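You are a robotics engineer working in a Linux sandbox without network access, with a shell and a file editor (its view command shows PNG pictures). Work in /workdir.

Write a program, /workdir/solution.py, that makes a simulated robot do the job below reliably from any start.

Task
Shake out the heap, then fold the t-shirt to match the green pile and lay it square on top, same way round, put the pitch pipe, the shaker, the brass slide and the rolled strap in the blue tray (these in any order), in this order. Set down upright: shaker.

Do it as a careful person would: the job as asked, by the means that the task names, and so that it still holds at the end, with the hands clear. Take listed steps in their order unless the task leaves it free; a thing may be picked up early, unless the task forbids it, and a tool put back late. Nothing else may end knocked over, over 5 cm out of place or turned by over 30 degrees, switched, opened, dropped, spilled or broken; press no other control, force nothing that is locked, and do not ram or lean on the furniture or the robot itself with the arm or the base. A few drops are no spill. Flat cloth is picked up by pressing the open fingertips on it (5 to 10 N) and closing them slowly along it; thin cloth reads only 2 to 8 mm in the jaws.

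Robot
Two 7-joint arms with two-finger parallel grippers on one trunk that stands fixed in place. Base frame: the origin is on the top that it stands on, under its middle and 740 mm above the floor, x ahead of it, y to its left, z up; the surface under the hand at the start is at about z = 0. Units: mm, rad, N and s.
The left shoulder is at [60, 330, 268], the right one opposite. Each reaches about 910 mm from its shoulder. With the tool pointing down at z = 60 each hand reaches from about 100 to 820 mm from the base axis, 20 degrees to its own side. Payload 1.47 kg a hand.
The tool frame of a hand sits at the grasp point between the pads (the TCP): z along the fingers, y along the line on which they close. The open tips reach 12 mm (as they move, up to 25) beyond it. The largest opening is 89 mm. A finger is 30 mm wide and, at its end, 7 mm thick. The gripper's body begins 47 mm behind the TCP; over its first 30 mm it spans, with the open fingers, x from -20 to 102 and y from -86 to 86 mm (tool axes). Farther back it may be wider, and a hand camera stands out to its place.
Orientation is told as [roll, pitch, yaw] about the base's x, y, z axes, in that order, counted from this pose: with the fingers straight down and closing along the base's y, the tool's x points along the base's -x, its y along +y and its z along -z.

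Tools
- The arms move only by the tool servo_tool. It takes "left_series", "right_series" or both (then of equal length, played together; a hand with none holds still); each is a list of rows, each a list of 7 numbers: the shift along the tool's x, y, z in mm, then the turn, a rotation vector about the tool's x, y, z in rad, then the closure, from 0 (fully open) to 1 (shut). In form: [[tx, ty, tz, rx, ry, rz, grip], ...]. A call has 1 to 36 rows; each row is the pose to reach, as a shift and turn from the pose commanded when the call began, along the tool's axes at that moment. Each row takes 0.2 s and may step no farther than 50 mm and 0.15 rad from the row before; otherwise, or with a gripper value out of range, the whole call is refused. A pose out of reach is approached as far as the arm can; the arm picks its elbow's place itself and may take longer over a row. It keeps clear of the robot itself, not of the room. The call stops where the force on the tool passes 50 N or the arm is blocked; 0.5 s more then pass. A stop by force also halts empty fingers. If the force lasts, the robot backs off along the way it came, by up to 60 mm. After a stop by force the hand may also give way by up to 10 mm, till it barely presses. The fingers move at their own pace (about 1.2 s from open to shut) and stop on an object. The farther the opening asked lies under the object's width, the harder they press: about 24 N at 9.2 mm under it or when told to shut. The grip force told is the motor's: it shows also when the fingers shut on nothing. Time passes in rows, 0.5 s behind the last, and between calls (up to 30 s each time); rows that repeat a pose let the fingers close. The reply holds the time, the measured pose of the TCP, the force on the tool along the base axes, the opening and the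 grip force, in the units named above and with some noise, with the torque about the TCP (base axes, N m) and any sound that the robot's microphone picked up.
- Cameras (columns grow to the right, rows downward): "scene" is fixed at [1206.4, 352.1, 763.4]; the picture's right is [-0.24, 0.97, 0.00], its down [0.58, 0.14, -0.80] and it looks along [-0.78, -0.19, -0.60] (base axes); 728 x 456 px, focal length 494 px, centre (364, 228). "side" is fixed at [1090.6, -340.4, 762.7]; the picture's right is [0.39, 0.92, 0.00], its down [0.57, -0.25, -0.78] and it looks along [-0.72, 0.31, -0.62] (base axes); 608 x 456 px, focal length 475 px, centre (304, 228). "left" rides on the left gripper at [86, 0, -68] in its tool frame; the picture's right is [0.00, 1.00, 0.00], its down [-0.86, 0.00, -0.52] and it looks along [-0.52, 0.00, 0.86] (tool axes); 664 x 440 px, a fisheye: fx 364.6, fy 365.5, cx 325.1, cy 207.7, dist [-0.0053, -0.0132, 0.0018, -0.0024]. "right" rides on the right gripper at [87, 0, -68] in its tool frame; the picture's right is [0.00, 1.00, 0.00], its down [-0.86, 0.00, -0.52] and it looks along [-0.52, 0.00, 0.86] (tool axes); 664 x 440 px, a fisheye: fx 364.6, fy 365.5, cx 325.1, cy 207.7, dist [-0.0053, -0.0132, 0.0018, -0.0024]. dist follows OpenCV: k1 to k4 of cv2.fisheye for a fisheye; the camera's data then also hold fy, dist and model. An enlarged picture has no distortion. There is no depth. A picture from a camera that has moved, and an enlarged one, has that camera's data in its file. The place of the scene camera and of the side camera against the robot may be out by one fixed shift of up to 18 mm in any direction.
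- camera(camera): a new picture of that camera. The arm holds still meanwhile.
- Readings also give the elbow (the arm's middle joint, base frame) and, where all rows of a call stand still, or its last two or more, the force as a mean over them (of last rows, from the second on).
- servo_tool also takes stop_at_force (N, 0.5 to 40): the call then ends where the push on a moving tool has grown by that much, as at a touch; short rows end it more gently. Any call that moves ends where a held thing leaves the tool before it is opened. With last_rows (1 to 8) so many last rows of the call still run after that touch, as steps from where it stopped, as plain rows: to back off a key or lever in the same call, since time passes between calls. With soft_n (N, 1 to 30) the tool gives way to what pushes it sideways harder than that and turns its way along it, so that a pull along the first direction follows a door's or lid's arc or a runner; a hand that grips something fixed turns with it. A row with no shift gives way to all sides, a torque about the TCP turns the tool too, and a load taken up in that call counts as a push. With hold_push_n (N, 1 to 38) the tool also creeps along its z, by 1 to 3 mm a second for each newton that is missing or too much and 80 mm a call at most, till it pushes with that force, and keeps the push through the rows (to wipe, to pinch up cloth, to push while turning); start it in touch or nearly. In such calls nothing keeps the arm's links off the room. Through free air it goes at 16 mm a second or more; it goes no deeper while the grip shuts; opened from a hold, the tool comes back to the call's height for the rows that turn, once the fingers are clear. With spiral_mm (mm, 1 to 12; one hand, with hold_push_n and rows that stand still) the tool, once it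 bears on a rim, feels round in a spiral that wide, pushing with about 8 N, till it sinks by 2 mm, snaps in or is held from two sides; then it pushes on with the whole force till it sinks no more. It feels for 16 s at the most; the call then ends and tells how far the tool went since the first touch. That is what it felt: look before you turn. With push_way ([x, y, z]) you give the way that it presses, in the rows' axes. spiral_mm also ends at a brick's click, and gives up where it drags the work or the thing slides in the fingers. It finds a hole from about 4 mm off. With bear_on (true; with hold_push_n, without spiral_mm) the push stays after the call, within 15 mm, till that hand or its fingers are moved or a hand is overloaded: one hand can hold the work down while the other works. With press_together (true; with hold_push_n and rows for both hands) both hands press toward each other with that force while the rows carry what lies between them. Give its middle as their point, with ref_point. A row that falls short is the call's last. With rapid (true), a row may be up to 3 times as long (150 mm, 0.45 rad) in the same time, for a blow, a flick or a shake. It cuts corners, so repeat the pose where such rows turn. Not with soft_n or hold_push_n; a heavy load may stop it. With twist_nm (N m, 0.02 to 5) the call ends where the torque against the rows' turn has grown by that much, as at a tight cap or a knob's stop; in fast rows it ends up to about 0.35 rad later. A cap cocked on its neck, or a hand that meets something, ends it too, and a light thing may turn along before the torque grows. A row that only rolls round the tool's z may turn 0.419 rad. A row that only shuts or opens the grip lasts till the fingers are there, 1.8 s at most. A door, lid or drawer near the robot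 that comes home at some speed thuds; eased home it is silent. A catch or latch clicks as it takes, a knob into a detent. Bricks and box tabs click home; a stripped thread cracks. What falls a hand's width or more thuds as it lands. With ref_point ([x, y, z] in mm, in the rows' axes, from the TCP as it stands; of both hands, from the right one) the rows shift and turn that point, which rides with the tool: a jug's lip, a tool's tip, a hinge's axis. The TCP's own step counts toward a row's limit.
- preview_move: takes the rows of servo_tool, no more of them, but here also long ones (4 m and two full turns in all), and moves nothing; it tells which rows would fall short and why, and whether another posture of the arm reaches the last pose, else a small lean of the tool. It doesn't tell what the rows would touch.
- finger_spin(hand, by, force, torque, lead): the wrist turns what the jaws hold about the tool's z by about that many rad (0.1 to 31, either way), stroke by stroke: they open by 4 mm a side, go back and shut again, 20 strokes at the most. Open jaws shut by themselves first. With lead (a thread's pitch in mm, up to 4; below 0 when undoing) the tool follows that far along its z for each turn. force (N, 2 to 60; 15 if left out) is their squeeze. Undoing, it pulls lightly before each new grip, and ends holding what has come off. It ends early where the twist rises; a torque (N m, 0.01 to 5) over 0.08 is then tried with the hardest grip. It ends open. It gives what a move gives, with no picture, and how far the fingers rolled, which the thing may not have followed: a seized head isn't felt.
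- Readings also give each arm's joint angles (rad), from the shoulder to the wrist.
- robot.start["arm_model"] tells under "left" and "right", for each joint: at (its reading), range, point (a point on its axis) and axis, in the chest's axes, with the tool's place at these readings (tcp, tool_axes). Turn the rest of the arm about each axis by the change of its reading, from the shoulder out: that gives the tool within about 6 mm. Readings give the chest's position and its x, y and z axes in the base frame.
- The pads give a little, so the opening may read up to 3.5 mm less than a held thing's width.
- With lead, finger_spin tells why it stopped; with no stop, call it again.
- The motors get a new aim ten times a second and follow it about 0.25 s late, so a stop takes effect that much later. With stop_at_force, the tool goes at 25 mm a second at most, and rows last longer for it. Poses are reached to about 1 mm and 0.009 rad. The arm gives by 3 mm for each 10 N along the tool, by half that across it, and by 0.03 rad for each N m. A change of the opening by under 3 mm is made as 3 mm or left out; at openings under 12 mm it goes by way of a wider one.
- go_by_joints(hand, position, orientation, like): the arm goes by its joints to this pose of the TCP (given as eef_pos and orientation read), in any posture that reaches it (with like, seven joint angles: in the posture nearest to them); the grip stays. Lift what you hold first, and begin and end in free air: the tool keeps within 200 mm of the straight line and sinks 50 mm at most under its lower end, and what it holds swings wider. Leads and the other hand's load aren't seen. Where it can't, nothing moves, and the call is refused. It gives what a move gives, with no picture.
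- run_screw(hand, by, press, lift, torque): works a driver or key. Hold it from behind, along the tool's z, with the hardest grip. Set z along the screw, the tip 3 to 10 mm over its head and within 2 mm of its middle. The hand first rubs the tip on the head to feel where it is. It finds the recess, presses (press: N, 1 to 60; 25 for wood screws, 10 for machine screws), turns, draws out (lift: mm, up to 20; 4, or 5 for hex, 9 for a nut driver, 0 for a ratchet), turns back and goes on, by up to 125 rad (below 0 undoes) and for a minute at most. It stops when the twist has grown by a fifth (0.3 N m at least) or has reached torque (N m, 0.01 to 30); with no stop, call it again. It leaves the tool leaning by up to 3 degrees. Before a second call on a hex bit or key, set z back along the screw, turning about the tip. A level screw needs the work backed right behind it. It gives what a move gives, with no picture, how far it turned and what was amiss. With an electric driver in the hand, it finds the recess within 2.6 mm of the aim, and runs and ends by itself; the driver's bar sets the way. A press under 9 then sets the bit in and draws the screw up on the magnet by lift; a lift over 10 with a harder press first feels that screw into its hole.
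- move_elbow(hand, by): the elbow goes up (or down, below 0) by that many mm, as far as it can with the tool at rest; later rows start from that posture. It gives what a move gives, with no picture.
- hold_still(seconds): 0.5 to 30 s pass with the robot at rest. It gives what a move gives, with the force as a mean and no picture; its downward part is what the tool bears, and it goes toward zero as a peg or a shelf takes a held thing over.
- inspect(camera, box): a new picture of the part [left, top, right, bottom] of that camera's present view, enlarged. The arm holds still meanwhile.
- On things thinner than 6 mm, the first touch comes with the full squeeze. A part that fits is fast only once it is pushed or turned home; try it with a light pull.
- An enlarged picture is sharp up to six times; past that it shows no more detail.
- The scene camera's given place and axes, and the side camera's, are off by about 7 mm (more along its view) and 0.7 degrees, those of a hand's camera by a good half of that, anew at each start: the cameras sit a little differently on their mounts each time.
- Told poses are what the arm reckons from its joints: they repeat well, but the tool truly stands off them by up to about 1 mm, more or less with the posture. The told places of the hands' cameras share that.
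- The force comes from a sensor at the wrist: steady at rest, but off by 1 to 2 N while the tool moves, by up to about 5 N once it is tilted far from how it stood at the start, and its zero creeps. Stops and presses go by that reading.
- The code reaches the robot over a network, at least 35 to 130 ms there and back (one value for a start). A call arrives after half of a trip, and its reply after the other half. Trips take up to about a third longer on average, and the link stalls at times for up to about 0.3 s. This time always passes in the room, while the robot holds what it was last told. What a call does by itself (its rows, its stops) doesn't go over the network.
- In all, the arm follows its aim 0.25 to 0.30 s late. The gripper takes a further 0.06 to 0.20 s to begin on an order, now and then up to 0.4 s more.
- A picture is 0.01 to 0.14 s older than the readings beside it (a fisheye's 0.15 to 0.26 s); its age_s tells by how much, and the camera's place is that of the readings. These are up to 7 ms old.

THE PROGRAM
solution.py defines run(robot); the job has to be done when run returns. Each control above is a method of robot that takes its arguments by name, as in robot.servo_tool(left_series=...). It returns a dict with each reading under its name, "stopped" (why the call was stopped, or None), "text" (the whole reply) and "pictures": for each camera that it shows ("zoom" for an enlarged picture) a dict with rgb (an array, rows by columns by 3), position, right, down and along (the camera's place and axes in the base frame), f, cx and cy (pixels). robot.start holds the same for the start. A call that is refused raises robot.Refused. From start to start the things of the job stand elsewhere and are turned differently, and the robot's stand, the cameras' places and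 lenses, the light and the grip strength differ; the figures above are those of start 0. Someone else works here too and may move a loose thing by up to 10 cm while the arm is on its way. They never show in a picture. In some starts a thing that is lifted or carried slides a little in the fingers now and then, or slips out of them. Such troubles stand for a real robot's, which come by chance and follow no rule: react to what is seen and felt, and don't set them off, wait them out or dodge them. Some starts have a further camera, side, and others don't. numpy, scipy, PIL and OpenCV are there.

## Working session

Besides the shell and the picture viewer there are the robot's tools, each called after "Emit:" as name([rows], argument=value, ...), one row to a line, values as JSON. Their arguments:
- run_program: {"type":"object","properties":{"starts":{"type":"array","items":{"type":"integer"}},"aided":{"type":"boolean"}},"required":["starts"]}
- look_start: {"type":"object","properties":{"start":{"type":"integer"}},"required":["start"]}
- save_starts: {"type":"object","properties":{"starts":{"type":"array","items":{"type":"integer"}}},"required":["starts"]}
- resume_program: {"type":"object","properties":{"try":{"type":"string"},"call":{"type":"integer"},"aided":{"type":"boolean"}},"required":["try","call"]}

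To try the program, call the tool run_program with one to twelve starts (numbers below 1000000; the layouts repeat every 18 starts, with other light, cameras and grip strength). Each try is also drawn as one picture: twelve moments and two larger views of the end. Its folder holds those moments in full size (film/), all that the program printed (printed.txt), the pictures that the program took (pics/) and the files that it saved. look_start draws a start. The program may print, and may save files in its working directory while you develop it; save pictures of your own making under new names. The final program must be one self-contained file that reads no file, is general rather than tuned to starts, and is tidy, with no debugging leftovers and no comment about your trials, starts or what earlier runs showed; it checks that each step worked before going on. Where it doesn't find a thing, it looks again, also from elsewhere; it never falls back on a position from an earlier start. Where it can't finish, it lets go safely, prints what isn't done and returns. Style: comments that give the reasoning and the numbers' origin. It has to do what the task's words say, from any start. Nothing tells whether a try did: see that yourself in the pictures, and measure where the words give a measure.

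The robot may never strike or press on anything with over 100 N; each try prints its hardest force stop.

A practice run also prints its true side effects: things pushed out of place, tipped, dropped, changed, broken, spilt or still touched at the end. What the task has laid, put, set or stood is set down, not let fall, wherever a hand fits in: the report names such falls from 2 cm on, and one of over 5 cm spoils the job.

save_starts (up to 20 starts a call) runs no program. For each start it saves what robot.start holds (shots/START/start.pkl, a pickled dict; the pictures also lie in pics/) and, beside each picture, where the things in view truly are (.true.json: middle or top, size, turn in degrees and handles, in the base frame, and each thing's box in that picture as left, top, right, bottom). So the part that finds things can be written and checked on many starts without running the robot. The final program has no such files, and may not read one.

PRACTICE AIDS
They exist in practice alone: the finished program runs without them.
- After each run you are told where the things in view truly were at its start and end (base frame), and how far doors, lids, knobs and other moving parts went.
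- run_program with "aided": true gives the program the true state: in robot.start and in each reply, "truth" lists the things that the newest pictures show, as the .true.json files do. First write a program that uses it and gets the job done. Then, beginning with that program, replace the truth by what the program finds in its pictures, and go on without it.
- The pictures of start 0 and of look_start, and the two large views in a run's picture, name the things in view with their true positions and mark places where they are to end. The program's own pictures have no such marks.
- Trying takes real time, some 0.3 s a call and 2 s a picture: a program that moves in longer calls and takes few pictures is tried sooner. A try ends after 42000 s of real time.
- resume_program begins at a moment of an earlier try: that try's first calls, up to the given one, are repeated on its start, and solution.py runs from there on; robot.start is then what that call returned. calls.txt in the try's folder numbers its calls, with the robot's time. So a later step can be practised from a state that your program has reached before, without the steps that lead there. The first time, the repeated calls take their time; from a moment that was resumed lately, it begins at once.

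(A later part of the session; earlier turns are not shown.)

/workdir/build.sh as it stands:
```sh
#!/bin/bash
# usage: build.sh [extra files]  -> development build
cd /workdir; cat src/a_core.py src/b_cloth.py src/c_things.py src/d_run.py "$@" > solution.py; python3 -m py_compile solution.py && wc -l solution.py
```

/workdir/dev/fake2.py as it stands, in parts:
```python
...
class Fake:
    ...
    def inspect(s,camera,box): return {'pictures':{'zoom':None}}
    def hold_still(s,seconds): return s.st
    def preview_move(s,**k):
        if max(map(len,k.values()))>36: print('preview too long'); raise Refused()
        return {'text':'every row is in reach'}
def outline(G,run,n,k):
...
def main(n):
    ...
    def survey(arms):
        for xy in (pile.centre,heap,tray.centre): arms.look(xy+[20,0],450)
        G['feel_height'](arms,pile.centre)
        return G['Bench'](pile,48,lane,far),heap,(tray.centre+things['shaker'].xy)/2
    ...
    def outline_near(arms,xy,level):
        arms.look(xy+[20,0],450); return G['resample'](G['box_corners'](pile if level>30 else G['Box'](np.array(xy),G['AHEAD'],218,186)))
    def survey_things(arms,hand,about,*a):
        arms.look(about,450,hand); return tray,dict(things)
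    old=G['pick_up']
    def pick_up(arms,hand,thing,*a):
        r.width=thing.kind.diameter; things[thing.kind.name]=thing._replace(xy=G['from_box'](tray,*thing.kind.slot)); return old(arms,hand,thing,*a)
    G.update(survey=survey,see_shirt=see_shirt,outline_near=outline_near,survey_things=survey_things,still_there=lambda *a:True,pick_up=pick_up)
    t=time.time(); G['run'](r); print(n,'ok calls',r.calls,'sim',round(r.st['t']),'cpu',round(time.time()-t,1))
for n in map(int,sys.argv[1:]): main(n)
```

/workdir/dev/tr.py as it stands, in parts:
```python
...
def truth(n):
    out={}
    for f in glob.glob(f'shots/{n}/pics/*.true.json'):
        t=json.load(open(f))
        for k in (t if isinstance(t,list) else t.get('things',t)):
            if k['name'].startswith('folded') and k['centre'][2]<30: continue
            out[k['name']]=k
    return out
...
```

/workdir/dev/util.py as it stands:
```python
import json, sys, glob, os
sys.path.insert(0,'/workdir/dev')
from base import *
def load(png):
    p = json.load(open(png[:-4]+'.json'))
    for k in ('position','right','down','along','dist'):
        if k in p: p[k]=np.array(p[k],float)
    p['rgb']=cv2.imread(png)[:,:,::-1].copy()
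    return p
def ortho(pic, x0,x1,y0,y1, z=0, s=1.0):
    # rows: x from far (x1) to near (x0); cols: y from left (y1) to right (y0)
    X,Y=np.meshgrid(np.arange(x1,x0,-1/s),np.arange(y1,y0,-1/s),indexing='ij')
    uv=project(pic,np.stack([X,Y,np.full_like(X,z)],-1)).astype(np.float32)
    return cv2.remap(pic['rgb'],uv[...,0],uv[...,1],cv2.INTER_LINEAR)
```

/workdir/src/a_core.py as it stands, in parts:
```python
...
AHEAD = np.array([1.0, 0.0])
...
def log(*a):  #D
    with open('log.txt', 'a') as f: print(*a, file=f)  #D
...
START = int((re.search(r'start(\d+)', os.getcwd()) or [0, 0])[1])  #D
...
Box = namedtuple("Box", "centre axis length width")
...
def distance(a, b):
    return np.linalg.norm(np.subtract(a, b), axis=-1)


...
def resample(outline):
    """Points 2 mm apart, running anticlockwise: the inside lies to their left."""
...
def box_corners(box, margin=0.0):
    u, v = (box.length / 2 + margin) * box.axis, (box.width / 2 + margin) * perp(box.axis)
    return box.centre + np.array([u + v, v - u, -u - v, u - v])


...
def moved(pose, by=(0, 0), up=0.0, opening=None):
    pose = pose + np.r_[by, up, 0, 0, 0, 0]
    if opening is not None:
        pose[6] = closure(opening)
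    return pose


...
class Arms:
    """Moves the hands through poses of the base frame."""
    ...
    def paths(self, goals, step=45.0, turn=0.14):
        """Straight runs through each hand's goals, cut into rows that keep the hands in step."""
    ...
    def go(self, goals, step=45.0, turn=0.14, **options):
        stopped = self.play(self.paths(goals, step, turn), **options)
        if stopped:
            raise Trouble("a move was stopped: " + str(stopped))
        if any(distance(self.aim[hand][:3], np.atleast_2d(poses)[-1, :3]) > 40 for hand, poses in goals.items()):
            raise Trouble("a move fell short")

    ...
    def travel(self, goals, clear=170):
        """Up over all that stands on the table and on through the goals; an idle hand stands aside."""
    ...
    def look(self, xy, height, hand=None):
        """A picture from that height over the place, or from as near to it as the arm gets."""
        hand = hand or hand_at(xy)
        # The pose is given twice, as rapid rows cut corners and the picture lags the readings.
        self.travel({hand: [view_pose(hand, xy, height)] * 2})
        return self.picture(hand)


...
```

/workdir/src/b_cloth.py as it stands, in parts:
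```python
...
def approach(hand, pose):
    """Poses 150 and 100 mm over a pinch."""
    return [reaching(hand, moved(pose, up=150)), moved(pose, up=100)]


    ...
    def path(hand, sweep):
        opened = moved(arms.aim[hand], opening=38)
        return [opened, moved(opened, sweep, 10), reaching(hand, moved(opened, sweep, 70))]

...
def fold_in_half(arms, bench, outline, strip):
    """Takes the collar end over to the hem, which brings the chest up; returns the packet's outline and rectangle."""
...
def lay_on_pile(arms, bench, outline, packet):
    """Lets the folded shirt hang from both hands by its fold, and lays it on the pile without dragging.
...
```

```bash
cd /workdir && cat > src/t_var.py <<'EOF'


_V = {0: (1, 150, 25, 0, 12), 1: (1, 150, 40, 0, 12), 2: (1, 135, 25, 0, 12), 3: (1, 165, 35, 0, 0), 6: (1, 150, 25, 8, 12), 7: (1, 150, 40, 8, 0),
      9: (1, 135, 35, 8, 12), 11: (1, 165, 25, 8, 12), 12: (1, 150, 30, 4, 20), 16: (1, 150, 35, 4, 6),
      4: (0, 125, 0, 0, 0), 5: (0, 125, 0, 0, 0)}.get(START % 18, (1, 150, 30, 4, 12))
VAR = dict(hem_first=_V[0], sleeve=_V[1], back=_V[2], extra=_V[3], short=_V[4], hem_in=6 if _V[0] else 12)
EOF
cat > src/t_dry.py <<'EOF'


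VAR = {'dry': 1}
def dry_run(arms, paths):
    arms.travel({hand: approach(hand, poses[0]) for hand, poses in paths.items()}, clear=150)
    arms.go({hand: [moved(p, up=max(45 - p[2], 0), opening=38) for p in poses] for hand, poses in paths.items()})
    log('DRY END', [round(distance(arms.aim[h][:3], paths[h][-1][:3])) for h in paths])


def run(robot):
    arms = Arms(robot)
    arms.calibrate = lambda spots: None
    bench, heap, about = survey(arms)
    log(arms.truth.get('folded green t-shirt'))
    hem = min(bench.far - 35, 670) + 16
    body = Box(np.array([hem - 214, bench.lane]), AHEAD, 428, 186)
    outline = resample(body.centre + np.array([(214, 90), (-194, 90), (-214, 50), (-204, 0), (-214, -50), (-194, -90), (214, -90)]))
    packet = Box(np.array([hem + 22 - 110, bench.lane]), AHEAD, 220, 188)
    for step in ('half', 'fold'):
        t = time.time()
        try:
            if step == 'half':
                fold_in_half(arms, bench, outline, body)
                arms.look(packet.centre + [20, 0], 450)
            else:
                lay_on_pile(arms, bench, resample(box_corners(packet)), packet)
                arms.look(bench.pile.centre + [20, 0], 450)
        except Trouble as e:
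            log('TROUBLE', step, e)
        log('took', step, round(time.time() - t))
EOF
python3 - <<'EOF'
import re
s=open('/workdir/dev/fake2.py').read()
s=s.replace("    def hold_still(s,seconds): return s.st\n","""    def hold_still(s,seconds): return s.st
    def go_by_joints(s,hand,position,orientation,like):
        s.st=dict(s.st); s.st[hand+'_eef_pos']=list(position); s.st[hand+'_orientation']=list(orientation); return s.st
""")
open('/workdir/dev/fake2.py','w').write(s)
EOF
./build.sh src/t_var.py && timeout 500 python3 dev/fake2.py 0 1 2 3 4 5 6 7 8 9 10 11 12 13 14 15 16 17 2>&1 | tail -50
```

```text
1276 solution.py
0 ok calls 97 sim 174 cpu 1.4
1 ok calls 97 sim 176 cpu 1.4
2 ok calls 97 sim 172 cpu 1.4
3 ok calls 100 sim 184 cpu 1.3
Not done: the shirt is not folded onto the pile; the strip measures 434 by 382 mm
4 ok calls 72 sim 123 cpu 0.5
Not done: the shirt is not folded onto the pile; the strip measures 434 by 382 mm
5 ok calls 72 sim 124 cpu 0.5
6 ok calls 97 sim 176 cpu 1.4
7 ok calls 100 sim 188 cpu 1.3
8 ok calls 97 sim 175 cpu 1.3
9 ok calls 97 sim 177 cpu 1.3
10 ok calls 116 sim 221 cpu 1.4
11 ok calls 112 sim 203 cpu 1.4
12 ok calls 116 sim 222 cpu 1.5
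13 ok calls 97 sim 175 cpu 1.4
14 ok calls 97 sim 176 cpu 1.3
15 ok calls 100 sim 185 cpu 1.4
16 ok calls 97 sim 175 cpu 1.4
17 ok calls 100 sim 184 cpu 1.3
```

```bash
cd /workdir && ./build.sh src/t_dry.py && sed -i "s/G\['run'\](r); print/G['run'](r); print/" dev/fake2.py && timeout 300 python3 dev/fake2.py 0 1 4 12 2>&1 | tail -20; tail -5 /tmp/fake/x_start12/log.txt
```

```text
1300 solution.py
0 ok calls 15 sim 45 cpu 0.7
1 ok calls 15 sim 44 cpu 0.7
4 ok calls 15 sim 45 cpu 0.7
12 ok calls 15 sim 43 cpu 0.7
  t=37.2 dt=7.8 wall=0 n=36  l:[231.3, -354.1, 115.3] e=0 F[0, 0, 0.0] w=38.0 r:[286.8, -478.5, 113.0] e=0 F[0, 0, 0.0] w=38.0 
  t=41.2 dt=4.0 wall=0 n=17  l:[692.9, 129.3, 299.3] e=0 F[0, 0, 0.0] w=38.0 r:[691.2, -117.4, 297.2] e=0 F[0, 0, 0.0] w=38.0 
DRY END [0, 0]
  t=43.4 dt=2.2 wall=0 n=8 {'rapid': True} l:[329.9, 579.8, 380.1] e=0 F[0, 0, 0.0] w=89.0 r:[294.9, -385.9, 356.0] e=0 F[0, 0, 0.0] w=89.0 
took fold 0
```

Emit:
run_program(starts=[1,6,12,16,3,4,7,11,13,14,15,17], aided=true)

```text
start 1: the program ran to its end; ended at 59 s after 56 calls; force stops 0; side effects: none; picture: runs/015_start1/film.png
truly, at the start (base frame, mm): green t-shirt middle [577.0, -372.0, 34.0], its own corners (two of the hem, then the upper outer ends) [[508.0, -367.0, 2.0], [563.0, -372.0, 1.0], [598.0, -468.0, 1.0], [524.0, -286.0, 5.0]], the middle of its top edge [667.0, -385.0, 2.0], 21% lying open; pitch pipe middle [184.0, 424.0, 9.0], turned -102.0 degrees; lesson box top [398.0, 416.0, 4.0], turned -87.0 degrees; shaker middle [175.0, 321.0, 26.0], turned -107.0 degrees; brass slide middle [259.0, 407.0, 25.0], turned -60.0 degrees; rolled strap middle [256.0, 332.0, 20.0], turned -99.0 degrees
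truly, at the end (base frame, mm): green t-shirt middle [577.0, -372.0, 34.0], its own corners (two of the hem, then the upper outer ends) [[508.0, -367.0, 2.0], [563.0, -372.0, 1.0], [598.0, -468.0, 1.0], [524.0, -286.0, 5.0]], the middle of its top edge [667.0, -385.0, 2.0], 21% lying open; pitch pipe middle [184.0, 424.0, 9.0], turned -102.0 degrees; lesson box top [398.0, 416.0, 4.0], turned -87.0 degrees; shaker middle [175.0, 321.0, 26.0], turned -107.0 degrees; brass slide middle [259.0, 407.0, 25.0], turned -60.0 degrees; rolled strap middle [256.0, 332.0, 20.0], turned -99.0 degrees; folded green t-shirt middle [289.0, -328.0, 39.0], turned -97.0 degrees; folded green t-shirt middle [288.0, -331.0, 18.0], turned -100.0 degrees; shirt board middle [287.0, -324.0, 4.0], turned -98.0 degrees; blue tray middle [398.0, 416.0, 18.0], turned -87.0 degrees

start 6: the program ran to its end; ended at 54 s after 59 calls; force stops 0; side effects: none; picture: runs/015_start6/film.png
truly, at the start (base frame, mm): green t-shirt middle [625.0, -397.0, 34.0], its own corners (two of the hem, then the upper outer ends) [[556.0, -387.0, 2.0], [612.0, -396.0, 1.0], [640.0, -494.0, 1.0], [577.0, -308.0, 5.0]], the middle of its top edge [715.0, -415.0, 2.0], 21% lying open; pitch pipe middle [227.0, 416.0, 9.0], turned -84.0 degrees; lesson box top [455.0, 425.0, 4.0], turned -92.0 degrees; shaker middle [223.0, 335.0, 26.0], turned -95.0 degrees; brass slide middle [316.0, 393.0, 25.0], turned -101.0 degrees; rolled strap middle [313.0, 331.0, 20.0], turned -83.0 degrees; blue tray middle [455.0, 425.0, 18.0], turned -92.0 degrees; napkin middle [632.0, 412.0, 18.0], its own corners [[656.0, 521.0, 1.0], [612.0, 439.0, 2.0], [596.0, 280.0, 1.0], [684.0, 389.0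, 1.0]], 26% lying open; folded green t-shirt middle [315.0, -309.0, 39.0], turned -78.0 degrees; folded green t-shirt middle [315.0, -300.0, 18.0], turned -80.0 degrees
truly, at the end (base frame, mm): green t-shirt middle [625.0, -397.0, 34.0], its own corners (two of the hem, then the upper outer ends) [[556.0, -387.0, 2.0], [612.0, -396.0, 1.0], [640.0, -494.0, 1.0], [577.0, -308.0, 5.0]], the middle of its top edge [715.0, -415.0, 2.0], 21% lying open; pitch pipe middle [227.0, 416.0, 9.0], turned -84.0 degrees; lesson box top [455.0, 425.0, 4.0], turned -92.0 degrees; shaker middle [223.0, 335.0, 26.0], turned -95.0 degrees; brass slide middle [316.0, 393.0, 25.0], turned -101.0 degrees; rolled strap middle [313.0, 331.0, 20.0], turned -83.0 degrees; folded green t-shirt middle [315.0, -309.0, 39.0], turned -78.0 degrees; folded green t-shirt middle [314.0, -300.0, 18.0], turned -80.0 degrees; shirt board middle [312.0, -307.0, 4.0], turned -79.0 degrees; blue tray middle [455.0, 425.0, 18.0], turned -92.0 degrees

start 12: the program ran to its end; ended at 58 s after 63 calls; force stops 0; side effects: none; picture: runs/015_start12/film.png
truly, at the start (base frame, mm): green t-shirt middle [631.0, -441.0, 34.0], its own corners (two of the hem, then the upper outer ends) [[561.0, -439.0, 2.0], [617.0, -441.0, 1.0], [655.0, -536.0, 1.0], [574.0, -357.0, 5.0]], the middle of its top edge [722.0, -450.0, 2.0], 21% lying open; pitch pipe middle [237.0, 366.0, 9.0], turned -86.0 degrees; lesson box top [448.0, 352.0, 4.0], turned -89.0 degrees; shaker middle [231.0, 289.0, 26.0], turned -111.0 degrees; brass slide middle [298.0, 380.0, 25.0], turned -57.0 degrees; rolled strap middle [306.0, 287.0, 20.0], turned -67.0 degrees; blue tray middle [448.0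, 352.0, 18.0], turned -89.0 degrees; napkin middle [632.0, 362.0, 18.0], its own corners [[656.0, 471.0, 1.0], [612.0, 389.0, 2.0], [596.0, 230.0, 1.0], [684.0, 339.0, 1.0]], 26% lying open
truly, at the end (base frame, mm): green t-shirt middle [631.0, -441.0, 34.0], its own corners (two of the hem, then the upper outer ends) [[561.0, -439.0, 2.0], [617.0, -441.0, 1.0], [655.0, -536.0, 1.0], [574.0, -357.0, 5.0]], the middle of its top edge [722.0, -450.0, 2.0], 21% lying open; pitch pipe middle [237.0, 366.0, 9.0], turned -86.0 degrees; lesson box top [448.0, 352.0, 4.0], turned -89.0 degrees; shaker middle [231.0, 289.0, 26.0], turned -111.0 degrees; brass slide middle [298.0, 380.0, 25.0], turned -57.0 degrees; rolled strap middle [306.0, 287.0, 20.0], turned -67.0 degrees; folded green t-shirt middle [331.0, -386.0, 39.0], turned -67.0 degrees; folded green t-shirt middle [328.0, -384.0, 18.0], turned -69.0 degrees; shirt board middle [327.0, -384.0, 4.0], turned -68.0 degrees

start 16: the program ran to its end; ended at 59 s after 67 calls; force stops 0; side effects: none; picture: runs/015_start16/film.png
truly, at the start (base frame, mm): green t-shirt middle [524.0, -496.0, 34.0], its own corners (two of the hem, then the upper outer ends) [[455.0, -494.0, 2.0], [511.0, -496.0, 1.0], [550.0, -591.0, 1.0], [467.0, -413.0, 5.0]], the middle of its top edge [616.0, -504.0, 2.0], 21% lying open; pitch pipe middle [135.0, 216.0, 9.0], turned -98.0 degrees; lesson box top [347.0, 190.0, 4.0], turned -94.0 degrees; shaker middle [149.0, 149.0, 26.0], turned -82.0 degrees; brass slide middle [220.0, 204.0, 25.0], turned -91.0 degrees; rolled strap middle [218.0, 113.0, 20.0], turned -82.0 degrees; blue tray middle [347.0, 190.0, 18.0], turned -94.0 degrees; napkin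 middle [532.0, 212.0, 18.0], its own corners [[556.0, 321.0, 1.0], [512.0, 239.0, 2.0], [496.0, 80.0, 1.0], [584.0, 189.0, 1.0]], 26% lying open
truly, at the end (base frame, mm): green t-shirt middle [524.0, -496.0, 34.0], its own corners (two of the hem, then the upper outer ends) [[455.0, -494.0, 2.0], [511.0, -496.0, 1.0], [550.0, -591.0, 1.0], [467.0, -413.0, 5.0]], the middle of its top edge [616.0, -504.0, 2.0], 21% lying open; pitch pipe middle [135.0, 216.0, 9.0], turned -98.0 degrees; lesson box top [347.0, 190.0, 4.0], turned -94.0 degrees; shaker middle [149.0, 149.0, 26.0], turned -82.0 degrees; brass slide middle [220.0, 204.0, 25.0], turned -91.0 degrees; rolled strap middle [218.0, 113.0, 20.0], turned -82.0 degrees; folded green t-shirt middle [243.0, -573.0, 39.0], turned -110.0 degrees; folded green t-shirt middle [241.0, -566.0, 18.0], turned -113.0 degrees; shirt board middle [241.0, -569.0, 4.0], turned -111.0 degrees

start 3: the program ran to its end; ended at 58 s after 56 calls; force stops 0; side effects: none; picture: runs/015_start3/film.png
truly, at the start (base frame, mm): green t-shirt middle [639.0, -255.0, 34.0], its own corners (two of the hem, then the upper outer ends) [[570.0, -251.0, 2.0], [625.0, -255.0, 1.0], [662.0, -350.0, 1.0], [584.0, -170.0, 5.0]], the middle of its top edge [730.0, -265.0, 2.0], 21% lying open; pitch pipe middle [240.0, 508.0, 9.0], turned -89.0 degrees; lesson box top [446.0, 490.0, 4.0], turned -94.0 degrees; shaker middle [228.0, 420.0, 26.0], turned -106.0 degrees; brass slide middle [314.0, 516.0, 25.0], turned -103.0 degrees; rolled strap middle [313.0, 421.0, 20.0], turned -98.0 degrees; folded green t-shirt middle [363.0, -249.0, 39.0], turned -85.0 degrees; folded green t-shirt middle [363.0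, -243.0, 18.0], turned -87.0 degrees; shirt board middle [360.0, -246.0, 4.0], turned -86.0 degrees
truly, at the end (base frame, mm): green t-shirt middle [639.0, -255.0, 34.0], its own corners (two of the hem, then the upper outer ends) [[570.0, -251.0, 2.0], [625.0, -255.0, 1.0], [662.0, -350.0, 1.0], [584.0, -170.0, 5.0]], the middle of its top edge [730.0, -265.0, 2.0], 21% lying open; pitch pipe middle [240.0, 508.0, 9.0], turned -89.0 degrees; lesson box top [446.0, 490.0, 4.0], turned -94.0 degrees; shaker middle [228.0, 420.0, 26.0], turned -106.0 degrees; brass slide middle [314.0, 516.0, 25.0], turned -103.0 degrees; rolled strap middle [313.0, 421.0, 20.0], turned -98.0 degrees; folded green t-shirt middle [363.0, -249.0, 39.0], turned -85.0 degrees; folded green t-shirt middle [363.0, -243.0, 18.0], turned -87.0 degrees; shirt board middle [360.0, -246.0, 4.0], turned -86.0 degrees; blue tray middle [446.0, 490.0, 18.0], turned -94.0 degrees

start 4: the program ran to its end; ended at 63 s after 58 calls; force stops 0; side effects: none; picture: runs/015_start4/film.png
truly, at the start (base frame, mm): green t-shirt middle [633.0, -293.0, 34.0], its own corners (two of the hem, then the upper outer ends) [[564.0, -286.0, 2.0], [620.0, -292.0, 1.0], [652.0, -389.0, 1.0], [581.0, -206.0, 5.0]], the middle of its top edge [723.0, -306.0, 2.0], 21% lying open; pitch pipe middle [228.0, 506.0, 9.0], turned -77.0 degrees; lesson box top [439.0, 499.0, 4.0], turned -90.0 degrees; shaker middle [239.0, 416.0, 26.0], turned -61.0 degrees; brass slide middle [305.0, 524.0, 25.0], turned -86.0 degrees; rolled strap middle [309.0, 445.0, 20.0], turned -87.0 degrees; folded green t-shirt middle [335.0, -202.0, 39.0], turned -110.0 degrees; folded green t-shirt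 middle [333.0, -196.0, 18.0], turned -112.0 degrees; shirt board middle [333.0, -198.0, 4.0], turned -111.0 degrees
truly, at the end (base frame, mm): green t-shirt middle [633.0, -293.0, 34.0], its own corners (two of the hem, then the upper outer ends) [[564.0, -286.0, 2.0], [620.0, -292.0, 1.0], [652.0, -389.0, 1.0], [581.0, -206.0, 5.0]], the middle of its top edge [723.0, -306.0, 2.0], 21% lying open; pitch pipe middle [228.0, 506.0, 9.0], turned -77.0 degrees; lesson box top [439.0, 499.0, 4.0], turned -90.0 degrees; shaker middle [239.0, 416.0, 26.0], turned -61.0 degrees; brass slide middle [305.0, 524.0, 25.0], turned -86.0 degrees; rolled strap middle [309.0, 445.0, 20.0], turned -87.0 degrees; folded green t-shirt middle [335.0, -202.0, 39.0], turned -110.0 degrees; folded green t-shirt middle [333.0, -196.0, 18.0], turned -112.0 degrees; shirt board middle [333.0, -198.0, 4.0], turned -111.0 degrees; blue tray middle [439.0, 499.0, 18.0], turned -90.0 degrees

start 7: the program ran to its end; ended at 64 s after 56 calls; force stops 0; side effects: none; picture: runs/015_start7/film.png
truly, at the start (base frame, mm): green t-shirt middle [568.0, -67.0, 34.0], its own corners (two of the hem, then the upper outer ends) [[499.0, -64.0, 2.0], [554.0, -67.0, 1.0], [592.0, -162.0, 1.0], [512.0, 17.0, 5.0]], the middle of its top edge [659.0, -77.0, 2.0], 21% lying open; pitch pipe middle [198.0, 662.0, 9.0], turned -78.0 degrees; lesson box top [395.0, 679.0, 4.0], turned -90.0 degrees; shaker middle [172.0, 573.0, 26.0], turned -104.0 degrees; brass slide middle [264.0, 651.0, 25.0], turned -73.0 degrees; rolled strap middle [256.0, 580.0, 20.0], turned -93.0 degrees; folded green t-shirt middle [275.0, -93.0, 39.0], turned -94.0 degrees; folded green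 t-shirt middle [273.0, -93.0, 18.0], turned -96.0 degrees; shirt board middle [272.0, -89.0, 4.0], turned -95.0 degrees
truly, at the end (base frame, mm): green t-shirt middle [568.0, -67.0, 34.0], its own corners (two of the hem, then the upper outer ends) [[499.0, -64.0, 2.0], [554.0, -67.0, 1.0], [592.0, -162.0, 1.0], [512.0, 17.0, 5.0]], the middle of its top edge [659.0, -77.0, 2.0], 21% lying open; pitch pipe middle [198.0, 662.0, 9.0], turned -78.0 degrees; lesson box top [395.0, 679.0, 4.0], turned -90.0 degrees; shaker middle [172.0, 573.0, 26.0], turned -104.0 degrees; brass slide middle [264.0, 651.0, 25.0], turned -73.0 degrees; rolled strap middle [256.0, 580.0, 20.0], turned -93.0 degrees; folded green t-shirt middle [275.0, -93.0, 39.0], turned -94.0 degrees; folded green t-shirt middle [273.0, -93.0, 18.0], turned -96.0 degrees; shirt board middle [272.0, -89.0, 4.0], turned -95.0 degrees; blue tray middle [395.0, 679.0, 18.0], turned -90.0 degrees; napkin middle [582.0, 662.0, 18.0], its own corners [[606.0, 771.0, 1.0], [562.0, 689.0, 2.0], [546.0, 530.0, 1.0], [634.0, 639.0, 1.0]], 26% lying open

start 11: the program ran to its end; ended at 61 s after 57 calls; force stops 0; side effects: none; picture: runs/015_start11/film.png
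truly, at the start (base frame, mm): green t-shirt middle [634.0, -483.0, 34.0], its own corners (two of the hem, then the upper outer ends) [[565.0, -480.0, 2.0], [620.0, -483.0, 1.0], [656.0, -579.0, 1.0], [579.0, -398.0, 5.0]], the middle of its top edge [725.0, -494.0, 2.0], 21% lying open; pitch pipe middle [235.0, 297.0, 9.0], turned -84.0 degrees; lesson box top [450.0, 324.0, 4.0], turned -94.0 degrees; shaker middle [236.0, 231.0, 26.0], turned -95.0 degrees; brass slide middle [330.0, 327.0, 25.0], turned -102.0 degrees; rolled strap middle [302.0, 221.0, 20.0], turned -75.0 degrees; blue tray middle [450.0, 324.0, 18.0], turned -94.0 degrees
truly, at the end (base frame, mm): green t-shirt middle [634.0, -483.0, 34.0], its own corners (two of the hem, then the upper outer ends) [[565.0, -480.0, 2.0], [620.0, -483.0, 1.0], [656.0, -579.0, 1.0], [579.0, -398.0, 5.0]], the middle of its top edge [725.0, -494.0, 2.0], 21% lying open; pitch pipe middle [235.0, 297.0, 9.0], turned -84.0 degrees; lesson box top [450.0, 324.0, 4.0], turned -94.0 degrees; shaker middle [236.0, 231.0, 26.0], turned -95.0 degrees; brass slide middle [330.0, 327.0, 25.0], turned -102.0 degrees; rolled strap middle [302.0, 221.0, 20.0], turned -75.0 degrees; folded green t-shirt middle [347.0, -467.0, 39.0], turned -96.0 degrees; folded green t-shirt middle [345.0, -469.0, 18.0], turned -98.0 degrees; shirt board middle [344.0, -464.0, 4.0], turned -97.0 degrees

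start 13: the program ran to its end; ended at 58 s after 57 calls; force stops 0; side effects: none; picture: runs/015_start13/film.png
truly, at the start (base frame, mm): green t-shirt middle [640.0, -394.0, 34.0], its own corners (two of the hem, then the upper outer ends) [[571.0, -390.0, 2.0], [627.0, -394.0, 1.0], [662.0, -490.0, 1.0], [586.0, -309.0, 5.0]], the middle of its top edge [731.0, -405.0, 2.0], 21% lying open; pitch pipe middle [220.0, 406.0, 9.0], turned -90.0 degrees; lesson box top [443.0, 391.0, 4.0], turned -92.0 degrees; shaker middle [246.0, 330.0, 26.0], turned -80.0 degrees; brass slide middle [306.0, 423.0, 25.0], turned -100.0 degrees; rolled strap middle [318.0, 341.0, 20.0], turned -86.0 degrees; blue tray middle [443.0, 391.0, 18.0], turned -92.0 degrees; napkin middle [632.0, 412.0, 18.0], its own corners [[656.0, 521.0, 1.0], [612.0, 439.0, 2.0], [596.0, 280.0, 1.0], [684.0, 389.0, 1.0]], 26% lying open
truly, at the end (base frame, mm): green t-shirt middle [640.0, -394.0, 34.0], its own corners (two of the hem, then the upper outer ends) [[571.0, -390.0, 2.0], [627.0, -394.0, 1.0], [662.0, -490.0, 1.0], [586.0, -309.0, 5.0]], the middle of its top edge [731.0, -405.0, 2.0], 21% lying open; pitch pipe middle [220.0, 406.0, 9.0], turned -90.0 degrees; lesson box top [443.0, 391.0, 4.0], turned -92.0 degrees; shaker middle [246.0, 330.0, 26.0], turned -80.0 degrees; brass slide middle [306.0, 423.0, 25.0], turned -100.0 degrees; rolled strap middle [318.0, 341.0, 20.0], turned -86.0 degrees; folded green t-shirt middle [343.0, -372.0, 39.0], turned -110.0 degrees; folded green t-shirt middle [342.0, -365.0, 18.0], turned -113.0 degrees; shirt board middle [342.0, -368.0, 4.0], turned -112.0 degrees; blue tray middle [443.0, 391.0, 18.0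], turned -92.0 degrees

start 14: the program ran to its end; ended at 59 s after 57 calls; force stops 0; side effects: none; picture: runs/015_start14/film.png
truly, at the start (base frame, mm): green t-shirt middle [630.0, -383.0, 34.0], its own corners (two of the hem, then the upper outer ends) [[562.0, -393.0, 2.0], [617.0, -385.0, 1.0], [672.0, -471.0, 1.0], [559.0, -311.0, 5.0]], the middle of its top edge [721.0, -375.0, 2.0], 21% lying open; pitch pipe middle [231.0, 393.0, 9.0], turned -96.0 degrees; lesson box top [447.0, 392.0, 4.0], turned -97.0 degrees; shaker middle [230.0, 313.0, 26.0], turned -93.0 degrees; brass slide middle [317.0, 404.0, 25.0], turned -95.0 degrees; rolled strap middle [300.0, 344.0, 20.0], turned -89.0 degrees; blue tray middle [447.0, 392.0, 18.0], turned -97.0 degrees; napkin middle [632.0, 412.0, 18.0], its own corners [[656.0, 521.0, 1.0], [612.0, 439.0, 2.0], [596.0, 280.0, 1.0], [684.0, 389.0, 1.0]], 26% lying open
truly, at the end (base frame, mm): green t-shirt middle [630.0, -383.0, 34.0], its own corners (two of the hem, then the upper outer ends) [[562.0, -393.0, 2.0], [617.0, -385.0, 1.0], [672.0, -471.0, 1.0], [559.0, -311.0, 5.0]], the middle of its top edge [721.0, -375.0, 2.0], 21% lying open; pitch pipe middle [231.0, 393.0, 9.0], turned -96.0 degrees; lesson box top [447.0, 392.0, 4.0], turned -97.0 degrees; shaker middle [230.0, 313.0, 26.0], turned -93.0 degrees; brass slide middle [317.0, 404.0, 25.0], turned -95.0 degrees; rolled strap middle [300.0, 344.0, 20.0], turned -89.0 degrees; folded green t-shirt middle [343.0, -363.0, 39.0], turned -101.0 degrees; folded green t-shirt middle [341.0, -364.0, 18.0], turned -104.0 degrees; shirt board middle [340.0, -360.0, 4.0], turned -102.0 degrees; blue tray middle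 [447.0, 392.0, 18.0], turned -97.0 degrees

start 15: the program ran to its end; ended at 60 s after 58 calls; force stops 0; side effects: none; picture: runs/015_start15/film.png
truly, at the start (base frame, mm): green t-shirt middle [584.0, -168.0, 34.0], its own corners (two of the hem, then the upper outer ends) [[515.0, -161.0, 2.0], [571.0, -167.0, 1.0], [603.0, -264.0, 1.0], [532.0, -81.0, 5.0]], the middle of its top edge [674.0, -181.0, 2.0], 21% lying open; pitch pipe middle [171.0, 564.0, 9.0], turned -89.0 degrees; lesson box top [397.0, 525.0, 4.0], turned -91.0 degrees; shaker middle [190.0, 487.0, 26.0], turned -88.0 degrees; brass slide middle [272.0, 556.0, 25.0], turned -64.0 degrees; rolled strap middle [253.0, 487.0, 20.0], turned -75.0 degrees; folded green t-shirt middle [305.0, -212.0, 39.0], turned -92.0 degrees; folded green t-shirt middle [303.0, -211.0, 18.0], turned -95.0 degrees; shirt board middle [302.0, -209.0, 4.0], turned -94.0 degrees
truly, at the end (base frame, mm): green t-shirt middle [584.0, -168.0, 34.0], its own corners (two of the hem, then the upper outer ends) [[515.0, -161.0, 2.0], [571.0, -167.0, 1.0], [603.0, -264.0, 1.0], [532.0, -81.0, 5.0]], the middle of its top edge [674.0, -181.0, 2.0], 21% lying open; pitch pipe middle [171.0, 564.0, 9.0], turned -89.0 degrees; lesson box top [397.0, 525.0, 4.0], turned -91.0 degrees; shaker middle [190.0, 487.0, 26.0], turned -88.0 degrees; brass slide middle [272.0, 556.0, 25.0], turned -64.0 degrees; rolled strap middle [253.0, 487.0, 20.0], turned -75.0 degrees; folded green t-shirt middle [305.0, -212.0, 39.0], turned -92.0 degrees; folded green t-shirt middle [303.0, -211.0, 18.0], turned -95.0 degrees; shirt board middle [302.0, -209.0, 4.0], turned -94.0 degrees; blue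 tray middle [397.0, 525.0, 18.0], turned -91.0 degrees; napkin middle [582.0, 562.0, 18.0], its own corners [[606.0, 671.0, 1.0], [562.0, 589.0, 2.0], [546.0, 430.0, 1.0], [634.0, 539.0, 1.0]], 26% lying open

start 17: the program ran to its end; ended at 54 s after 56 calls; force stops 0; side effects: none; picture: runs/015_start17/film.png
truly, at the start (base frame, mm): green t-shirt middle [642.0, -196.0, 34.0], its own corners (two of the hem, then the upper outer ends) [[572.0, -195.0, 2.0], [628.0, -197.0, 1.0], [668.0, -290.0, 1.0], [584.0, -113.0, 5.0]], the middle of its top edge [733.0, -203.0, 2.0], 21% lying open; pitch pipe middle [242.0, 501.0, 9.0], turned -71.0 degrees; lesson box top [448.0, 488.0, 4.0], turned -94.0 degrees; shaker middle [221.0, 414.0, 26.0], turned -95.0 degrees; brass slide middle [323.0, 510.0, 25.0], turned -85.0 degrees; rolled strap middle [320.0, 437.0, 20.0], turned -100.0 degrees; folded green t-shirt middle [345.0, -246.0, 39.0], turned -81.0 degrees; folded green t-shirt middle [345.0, -237.0, 18.0], turned -83.0 degrees; shirt board middle [342.0, -244.0, 4.0], turned -82.0 degrees
truly, at the end (base frame, mm): green t-shirt middle [642.0, -196.0, 34.0], its own corners (two of the hem, then the upper outer ends) [[572.0, -195.0, 2.0], [628.0, -197.0, 1.0], [668.0, -290.0, 1.0], [584.0, -113.0, 5.0]], the middle of its top edge [733.0, -203.0, 2.0], 21% lying open; pitch pipe middle [242.0, 501.0, 9.0], turned -71.0 degrees; lesson box top [448.0, 488.0, 4.0], turned -94.0 degrees; shaker middle [221.0, 414.0, 26.0], turned -95.0 degrees; brass slide middle [323.0, 510.0, 25.0], turned -85.0 degrees; rolled strap middle [320.0, 437.0, 20.0], turned -100.0 degrees; folded green t-shirt middle [345.0, -246.0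, 39.0], turned -81.0 degrees; folded green t-shirt middle [345.0, -237.0, 18.0], turned -83.0 degrees; shirt board middle [342.0, -244.0, 4.0], turned -82.0 degrees; blue tray middle [448.0, 488.0, 18.0], turned -94.0 degrees
```

```bash
cd /workdir && for s in 1 6 12 16 3 4 7 11 13 14 15 17; do echo "== $s"; grep -E "BENCH|HOLD|TROUBLE|DRY END|UNTANGLE|refused|took" runs/015_start$s/log.txt | cut -c1-220; done
```

```text
== 1
BENCH Box(centre=array([ 287.33, -323.79]), axis=array([ 0.99, -0.12]), length=215.3519380564073, width=177.93099285605055) 46.7 42.02684245858819 674.0
HOLD 0.04 (-1, 0.15, 0) 0.04 (-1, 0.15, 0)
DRY END [0, 0]
took half 60
HOLD 0.04 (-1, 0.15, 0) 0.14 (1, 0.45, 0)
DRY END [0, 0]
took fold 80
== 6
BENCH Box(centre=array([ 313.5 , -309.58]), axis=array([0.97, 0.24]), length=216.0125167277746, width=178.2992224970019) 48.099999999999994 65.84416880602066 724.0
HOLD 0.04 (-1, 0.15, 0) 0.04 (-1, 0.15, 0)
DRY END [0, 0]
took half 50
HOLD 0.13 (-1, 0.42, 0) 0.04 (-1, 0.15, 0)
DRY END [0, 0]
took fold 79
== 12
BENCH Box(centre=array([ 335.66, -387.07]), axis=array([0.91, 0.41]), length=215.1717901408405, width=178.54413174359644) 49.099999999999994 3.4476463377677646 732.0
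HOLD 0.04 (-1, 0.15, 0) 0.04 (-1, 0.15, 0)
DRY END [0, 0]
took half 50
HOLD 0.49 (-1, 0.3, -0.4) 0.04 (-1, 0.15, 0)
DRY END [0, 0]
took fold 92
== 16
BENCH Box(centre=array([ 241.74, -571.22]), axis=array([ 0.94, -0.33]), length=214.30238580528606, width=177.7718135437774) 48.2 -186.61149620813887 622.0
HOLD 0.04 (-1, 0.15, 0) 0.58 (1, 0.6, 0.4)
DRY END [0, 0]
took half 56
HOLD 0.24 (1, 0.6, 0) 0.09 (-1, 0.3, 0)
DRY END [0, 0]
took fold 118
== 3
BENCH Box(centre=array([ 362.9 , -242.17]), axis=array([1. , 0.1]), length=215.0759883751097, width=177.87769387636055) 47.5 121.94826450344635 736.0
HOLD 0.04 (-1, 0.15, 0) 0.04 (-1, 0.15, 0)
DRY END [0, 0]
took half 60
HOLD 0.04 (-1, 0.15, 0) 0.04 (-1, 0.15, 0)
DRY END [0, 0]
took fold 69
== 4
BENCH Box(centre=array([ 327.78, -196.14]), axis=array([ 0.94, -0.34]), length=212.1359652857211, width=175.88161609246916) 47.7 169.6634027196063 722.0
HOLD 0.04 (-1, 0.15, 0) 0.09 (-1, 0.3, 0)
DRY END [0, 0]
took half 68
HOLD 0.04 (-1, 0.15, 0) 0.16 (-1, 0.15, 0)
DRY END [0, 0]
took fold 100
== 7
BENCH Box(centre=array([282.32, -91.68]), axis=array([ 1.  , -0.05]), length=217.24818724855896, width=180.6311745280293) 46.8 268.56472737489713 674.0
HOLD 0.09 (-1, 0.3, 0) 0.18 (1, 0.6, 0)
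DRY END [0, 0]
took half 64
HOLD 0.04 (-1, 0.15, 0) 0.08 (-1, 0.15, 0)
DRY END [0, 0]
took fold 93
== 11
BENCH Box(centre=array([ 345.13, -467.89]), axis=array([ 1.  , -0.09]), length=217.630524502178, width=181.3972201636459) 45.7 -102.59831416260454 732.0
HOLD 0.04 (-1, 0.15, 0) 0.04 (-1, 0.15, 0)
DRY END [0, 0]
took half 57
HOLD 0.13 (-1, 0.42, 0) 0.04 (-1, 0.15, 0)
DRY END [0, 0]
took fold 85
== 13
BENCH Box(centre=array([ 344.31, -366.77]), axis=array([ 0.94, -0.34]), length=215.50578425183818, width=178.4577155536032) 48.5 18.621747741357638 738.0
HOLD 0.04 (-1, 0.15, 0) 0.04 (-1, 0.15, 0)
DRY END [0, 0]
took half 52
HOLD 0.04 (-1, 0.15, 0) 0.09 (-1, 0.3, 0)
DRY END [0, 0]
took fold 91
== 14
BENCH Box(centre=array([ 344.87, -360.81]), axis=array([ 0.98, -0.19]), length=213.84773733551947, width=177.57155518750992) 48.3 11.49279070132414 738.0
HOLD 0.04 (-1, 0.15, 0) 0.04 (-1, 0.15, 0)
DRY END [0, 0]
took half 53
HOLD 0.04 (-1, 0.15, 0) 0.04 (-1, 0.15, 0)
DRY END [0, 0]
took fold 84
== 15
BENCH Box(centre=array([ 306.04, -208.16]), axis=array([ 1.  , -0.04]), length=216.5005167782663, width=179.8448136188494) 48.8 150.6247124548211 684.0
HOLD 0.04 (-1, 0.15, 0) 0.04 (-1, 0.15, 0)
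DRY END [0, 0]
took half 63
HOLD 0.04 (-1, 0.15, 0) 0.2 (-1, 0.15, 0)
DRY END [0, 0]
took fold 85
== 17
BENCH Box(centre=array([ 348.18, -246.31]), axis=array([0.99, 0.17]), length=209.34621493778744, width=174.58535391480757) 48.599999999999994 122.5795814183461 740.0
HOLD 0.04 (-1, 0.15, 0) 0.04 (-1, 0.15, 0)
DRY END [0, 0]
took half 54
HOLD 0.04 (-1, 0.15, 0) 0.04 (-1, 0.15, 0)
DRY END [0, 0]
took fold 69
```

```bash
cd /workdir && cat dev/util.py | head -40; grep -n -E "grasp|see |err shaker|TROUBLE|set |there" runs/014_start133/log.txt | cut -c1-260 | tail -40; ls runs/014_start133/ | tail -30
```

```text
import json, sys, glob, os
sys.path.insert(0,'/workdir/dev')
from base import *
def load(png):
    p = json.load(open(png[:-4]+'.json'))
    for k in ('position','right','down','along','dist'):
        if k in p: p[k]=np.array(p[k],float)
    p['rgb']=cv2.imread(png)[:,:,::-1].copy()
    return p
def ortho(pic, x0,x1,y0,y1, z=0, s=1.0):
    # rows: x from far (x1) to near (x0); cols: y from left (y1) to right (y0)
    X,Y=np.meshgrid(np.arange(x1,x0,-1/s),np.arange(y1,y0,-1/s),indexing='ij')
    uv=project(pic,np.stack([X,Y,np.full_like(X,z)],-1)).astype(np.float32)
    return cv2.remap(pic['rgb'],uv[...,0],uv[...,1],cv2.INTER_LINEAR)
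163:   there rolled strap 0.91
169:   set rolled strap True -0.0003417968749985789
174:   see ('rolle', 0.6, [357.0, 717.0], None) ('shake', 74.9, [419.0, 1012.0], array([1., 0.])) ('shake', 0.9, [173.0, 575.0], None) ('brass', 8.1, [202.0, 972.0], None) ('pitch', 10.7, [98.0, 1007.0], None) ('pitch', 0.5, [199.0, 664.0], None) ('pitch', 11.
176:   err shaker [0.64 2.21] 0
182:   see ('rolle', 1.1, [356.0, 723.0], None) ('shake', 80.6, [360.0, 1097.0], array([1., 0.])) ('shake', 0.7, [173.0, 574.0], None) ('brass', 1.4, [430.0, 647.0], None) ('pitch', 20.2, [67.0, 1158.0], None) ('pitch', 44.6, [138.0, 1100.0], None) ('pitch', 0
186:   err shaker [0.95 1.  ] 0
189:grasp pitch pipe 6.1 [1. 0.] 0 11.8
192:   there pitch pipe 0.78
198:   set pitch pipe True 0.01372070312499929
203:   see ('rolle', 0.6, [357.0, 721.0], None) ('shake', 81.1, [421.0, 1016.0], array([1., 0.])) ('shake', 0.7, [173.0, 576.0], None) ('pitch', 13.2, [109.0, 1020.0], None) ('pitch', 14.6, [185.0, 1020.0], None)
205:   err shaker [0.71 2.64] 0
210:   see ('rolle', 1.3, [356.0, 726.0], None) ('shake', 82.1, [371.0, 1110.0], array([1., 0.])) ('shake', 0.6, [173.0, 574.0], None) ('brass', 1.3, [430.0, 651.0], None) ('brass', 6.2, [178.0, 981.0], None) ('pitch', 19.2, [74.0, 1180.0], None) ('pitch', 29.
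215:   err shaker [0.65 1.49] 0
217:grasp shaker 4.7 [1. 0.] 0 59.6
220:   there shaker 0.94
223:TROUBLE the fingers met something beside the shaker
227:   see ('rolle', 0.9, [359.0, 722.0], None) ('shake', 80.6, [439.0, 1020.0], array([1., 0.])) ('shake', 0.9, [145.0, 621.0], None) ('pitch', 15.5, [130.0, 1029.0], None) ('pitch', 16.6, [204.0, 1026.0], None) ('pitch', 5.7, [56.0, 1057.0], None)
229:   err shaker [1.02 0.09] 0
234:   see ('rolle', 1.6, [357.0, 726.0], None) ('shake', 87.5, [390.0, 1110.0], array([1., 0.])) ('brass', 1.3, [431.0, 650.0], None) ('pitch', 17.4, [88.0, 1194.0], None) ('pitch', 28.3, [165.0, 1168.0], None) ('pitch', 4.6, [94.0, 997.0], None) ('pitch', 0.
240:grasp shaker 4.5 [1. 0.] 0 70.0
243:   there shaker 0.89
248:TROUBLE a move was stopped: stopped in row 5 (left hand): the held thing left the tool; the commanded pose is now the measured one
252:   see ('rolle', 0.7, [358.0, 723.0], None) ('shake', 80.7, [436.0, 1024.0], array([1., 0.])) ('shake', 1.8, [146.0, 580.0], array([0., 1.])) ('pitch', 15.3, [128.0, 1035.0], None) ('pitch', 17.0, [202.0, 1030.0], None) ('pitch', 5.3, [53.0, 1063.0], None)
254:   err shaker [2.23 4.39] 90
259:   see ('rolle', 1.6, [357.0, 726.0], None) ('shake', 86.8, [389.0, 1113.0], array([1., 0.])) ('shake', 2.7, [146.0, 574.0], array([0., 1.])) ('brass', 1.3, [430.0, 651.0], None) ('pitch', 17.4, [86.0, 1198.0], None) ('pitch', 5.4, [92.0, 999.0], None) ('p
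261:   err shaker [ 2.42 -1.64] 90
266:grasp shaker 1.6 [0. 1.] -0.2 109.3
269:   there shaker 0.76
274:TROUBLE a move was stopped: stopped in row 5 (left hand): the held thing left the tool; the commanded pose is now the measured one
278:   see ('rolle', 0.8, [357.0, 723.0], None) ('shake', 80.3, [436.0, 1022.0], array([1., 0.])) ('shake', 2.0, [148.0, 568.0], array([0., 1.])) ('pitch', 15.2, [127.0, 1030.0], None) ('pitch', 16.5, [201.0, 1027.0], None) ('pitch', 5.8, [52.0, 1058.0], None)
280:   err shaker [1.26 3.64] 90
285:   see ('rolle', 1.6, [357.0, 726.0], None) ('shake', 83.9, [392.0, 1115.0], array([1., 0.])) ('shake', 1.7, [149.0, 564.0], array([0., 1.])) ('brass', 1.3, [431.0, 651.0], None) ('brass', 5.4, [194.0, 985.0], None) ('pitch', 18.1, [87.0, 1193.0], None) ('
287:   err shaker [1.74 0.01] 90
292:grasp shaker 1.5 [0. 1.] -0.2 107.2
295:   there shaker 0.78
301:   set shaker True 0.295339477619585
306:   see ('rolle', 0.8, [358.0, 720.0], None) ('shake', 80.9, [434.0, 1019.0], array([1., 0.])) ('brass', 1.9, [356.0, 654.0], array([1., 0.])) ('pitch', 15.4, [127.0, 1027.0], None) ('pitch', 16.5, [201.0, 1025.0], None) ('pitch', 5.7, [54.0, 1055.0], None)
313:   see ('rolle', 1.6, [357.0, 726.0], None) ('shake', 84.2, [392.0, 1114.0], array([1., 0.])) ('brass', 2.8, [356.0, 656.0], array([0.97, 0.26])) ('brass', 1.3, [431.0, 651.0], None) ('brass', 6.0, [194.0, 984.0], None) ('pitch', 17.9, [87.0, 1191.0], None
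321:   see ('rolle', 1.8, [356.0, 718.0], None) ('shake', 1.9, [352.0, 642.0], None) ('pitch', 0.6, [429.0, 716.0], None)
323:   err shaker [ -5.29 -10.85] 90
k02_things.jpg
k03_near.jpg
k04_tips.jpg
k05_spread.jpg
k06_spread.jpg
k07_fold.jpg
k08_fold.jpg
k09_near.jpg
k10_near.jpg
k11_near.jpg
k12_things.jpg
k13_things.jpg
k14_things.jpg
k15_things.jpg
k16_things.jpg
k17_things.jpg
k18_things.jpg
k19_things.jpg
k20_things.jpg
k21_things.jpg
k22_things.jpg
k23_things.jpg
k24_things.jpg
k25_things.jpg
k26_things.jpg
k27_things.jpg
log.txt
pics
printed.txt
solution.py
```

```bash
cd /workdir && ls runs/014_start133/pics | tail -12; cat > /tmp/v.py <<'EOF'
import sys; sys.path.insert(0,'/workdir/dev')
from util import *
G={}; import os; os.chdir('/tmp'); exec(open('/workdir/solution.py').read(),G)
ims=[]
for k,c in ((221,(150,580)),(226,(150,580)),(251,(385,680)),(253,(385,680)),(255,(385,680))):
    pic=load(f'/workdir/runs/014_start133/pics/{k}_left.png')
    plan=G['Plan'](pic,36,(c[0]-100,c[0]+100,c[1]-100,c[1]+100),mm=1.0)
    full=G['Plan'](pic,36,(60,640,pic['position'][1]-380,pic['position'][1]+380),mm=1.0)
    m=G['colour_masks'](full)
    o=np.round(np.array([c[0]-100,c[1]-100])-full.origin).astype(int); o[0]=max(o[0],0)
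    sl=(slice(o[0],o[0]+200),slice(o[1],o[1]+200))
    rgb=np.uint8(np.clip(full.rgb[sl][:,:,::-1]*1.2,0,255)); mk=np.zeros_like(rgb)
    mk[m['yellow'][sl]]=(0,255,255); mk[m['red'][sl]]=(0,0,255); mk[m['purple'][sl]]=(200,0,200); mk[m['blue'][sl]]=(255,0,0)
    ims.append(cv2.resize(np.vstack([rgb[::-1,::-1],mk[::-1,::-1]]),None,fx=1.6,fy=1.6))
cv2.imwrite('/workdir/viz/sh.jpg',np.hstack(ims))
EOF
python3 /tmp/v.py
```

```text
233_left.json
233_left.png
236_left.json
236_left.png
241_left.json
241_left.png
251_left.json
251_left.png
253_left.json
253_left.png
255_left.json
255_left.png
```

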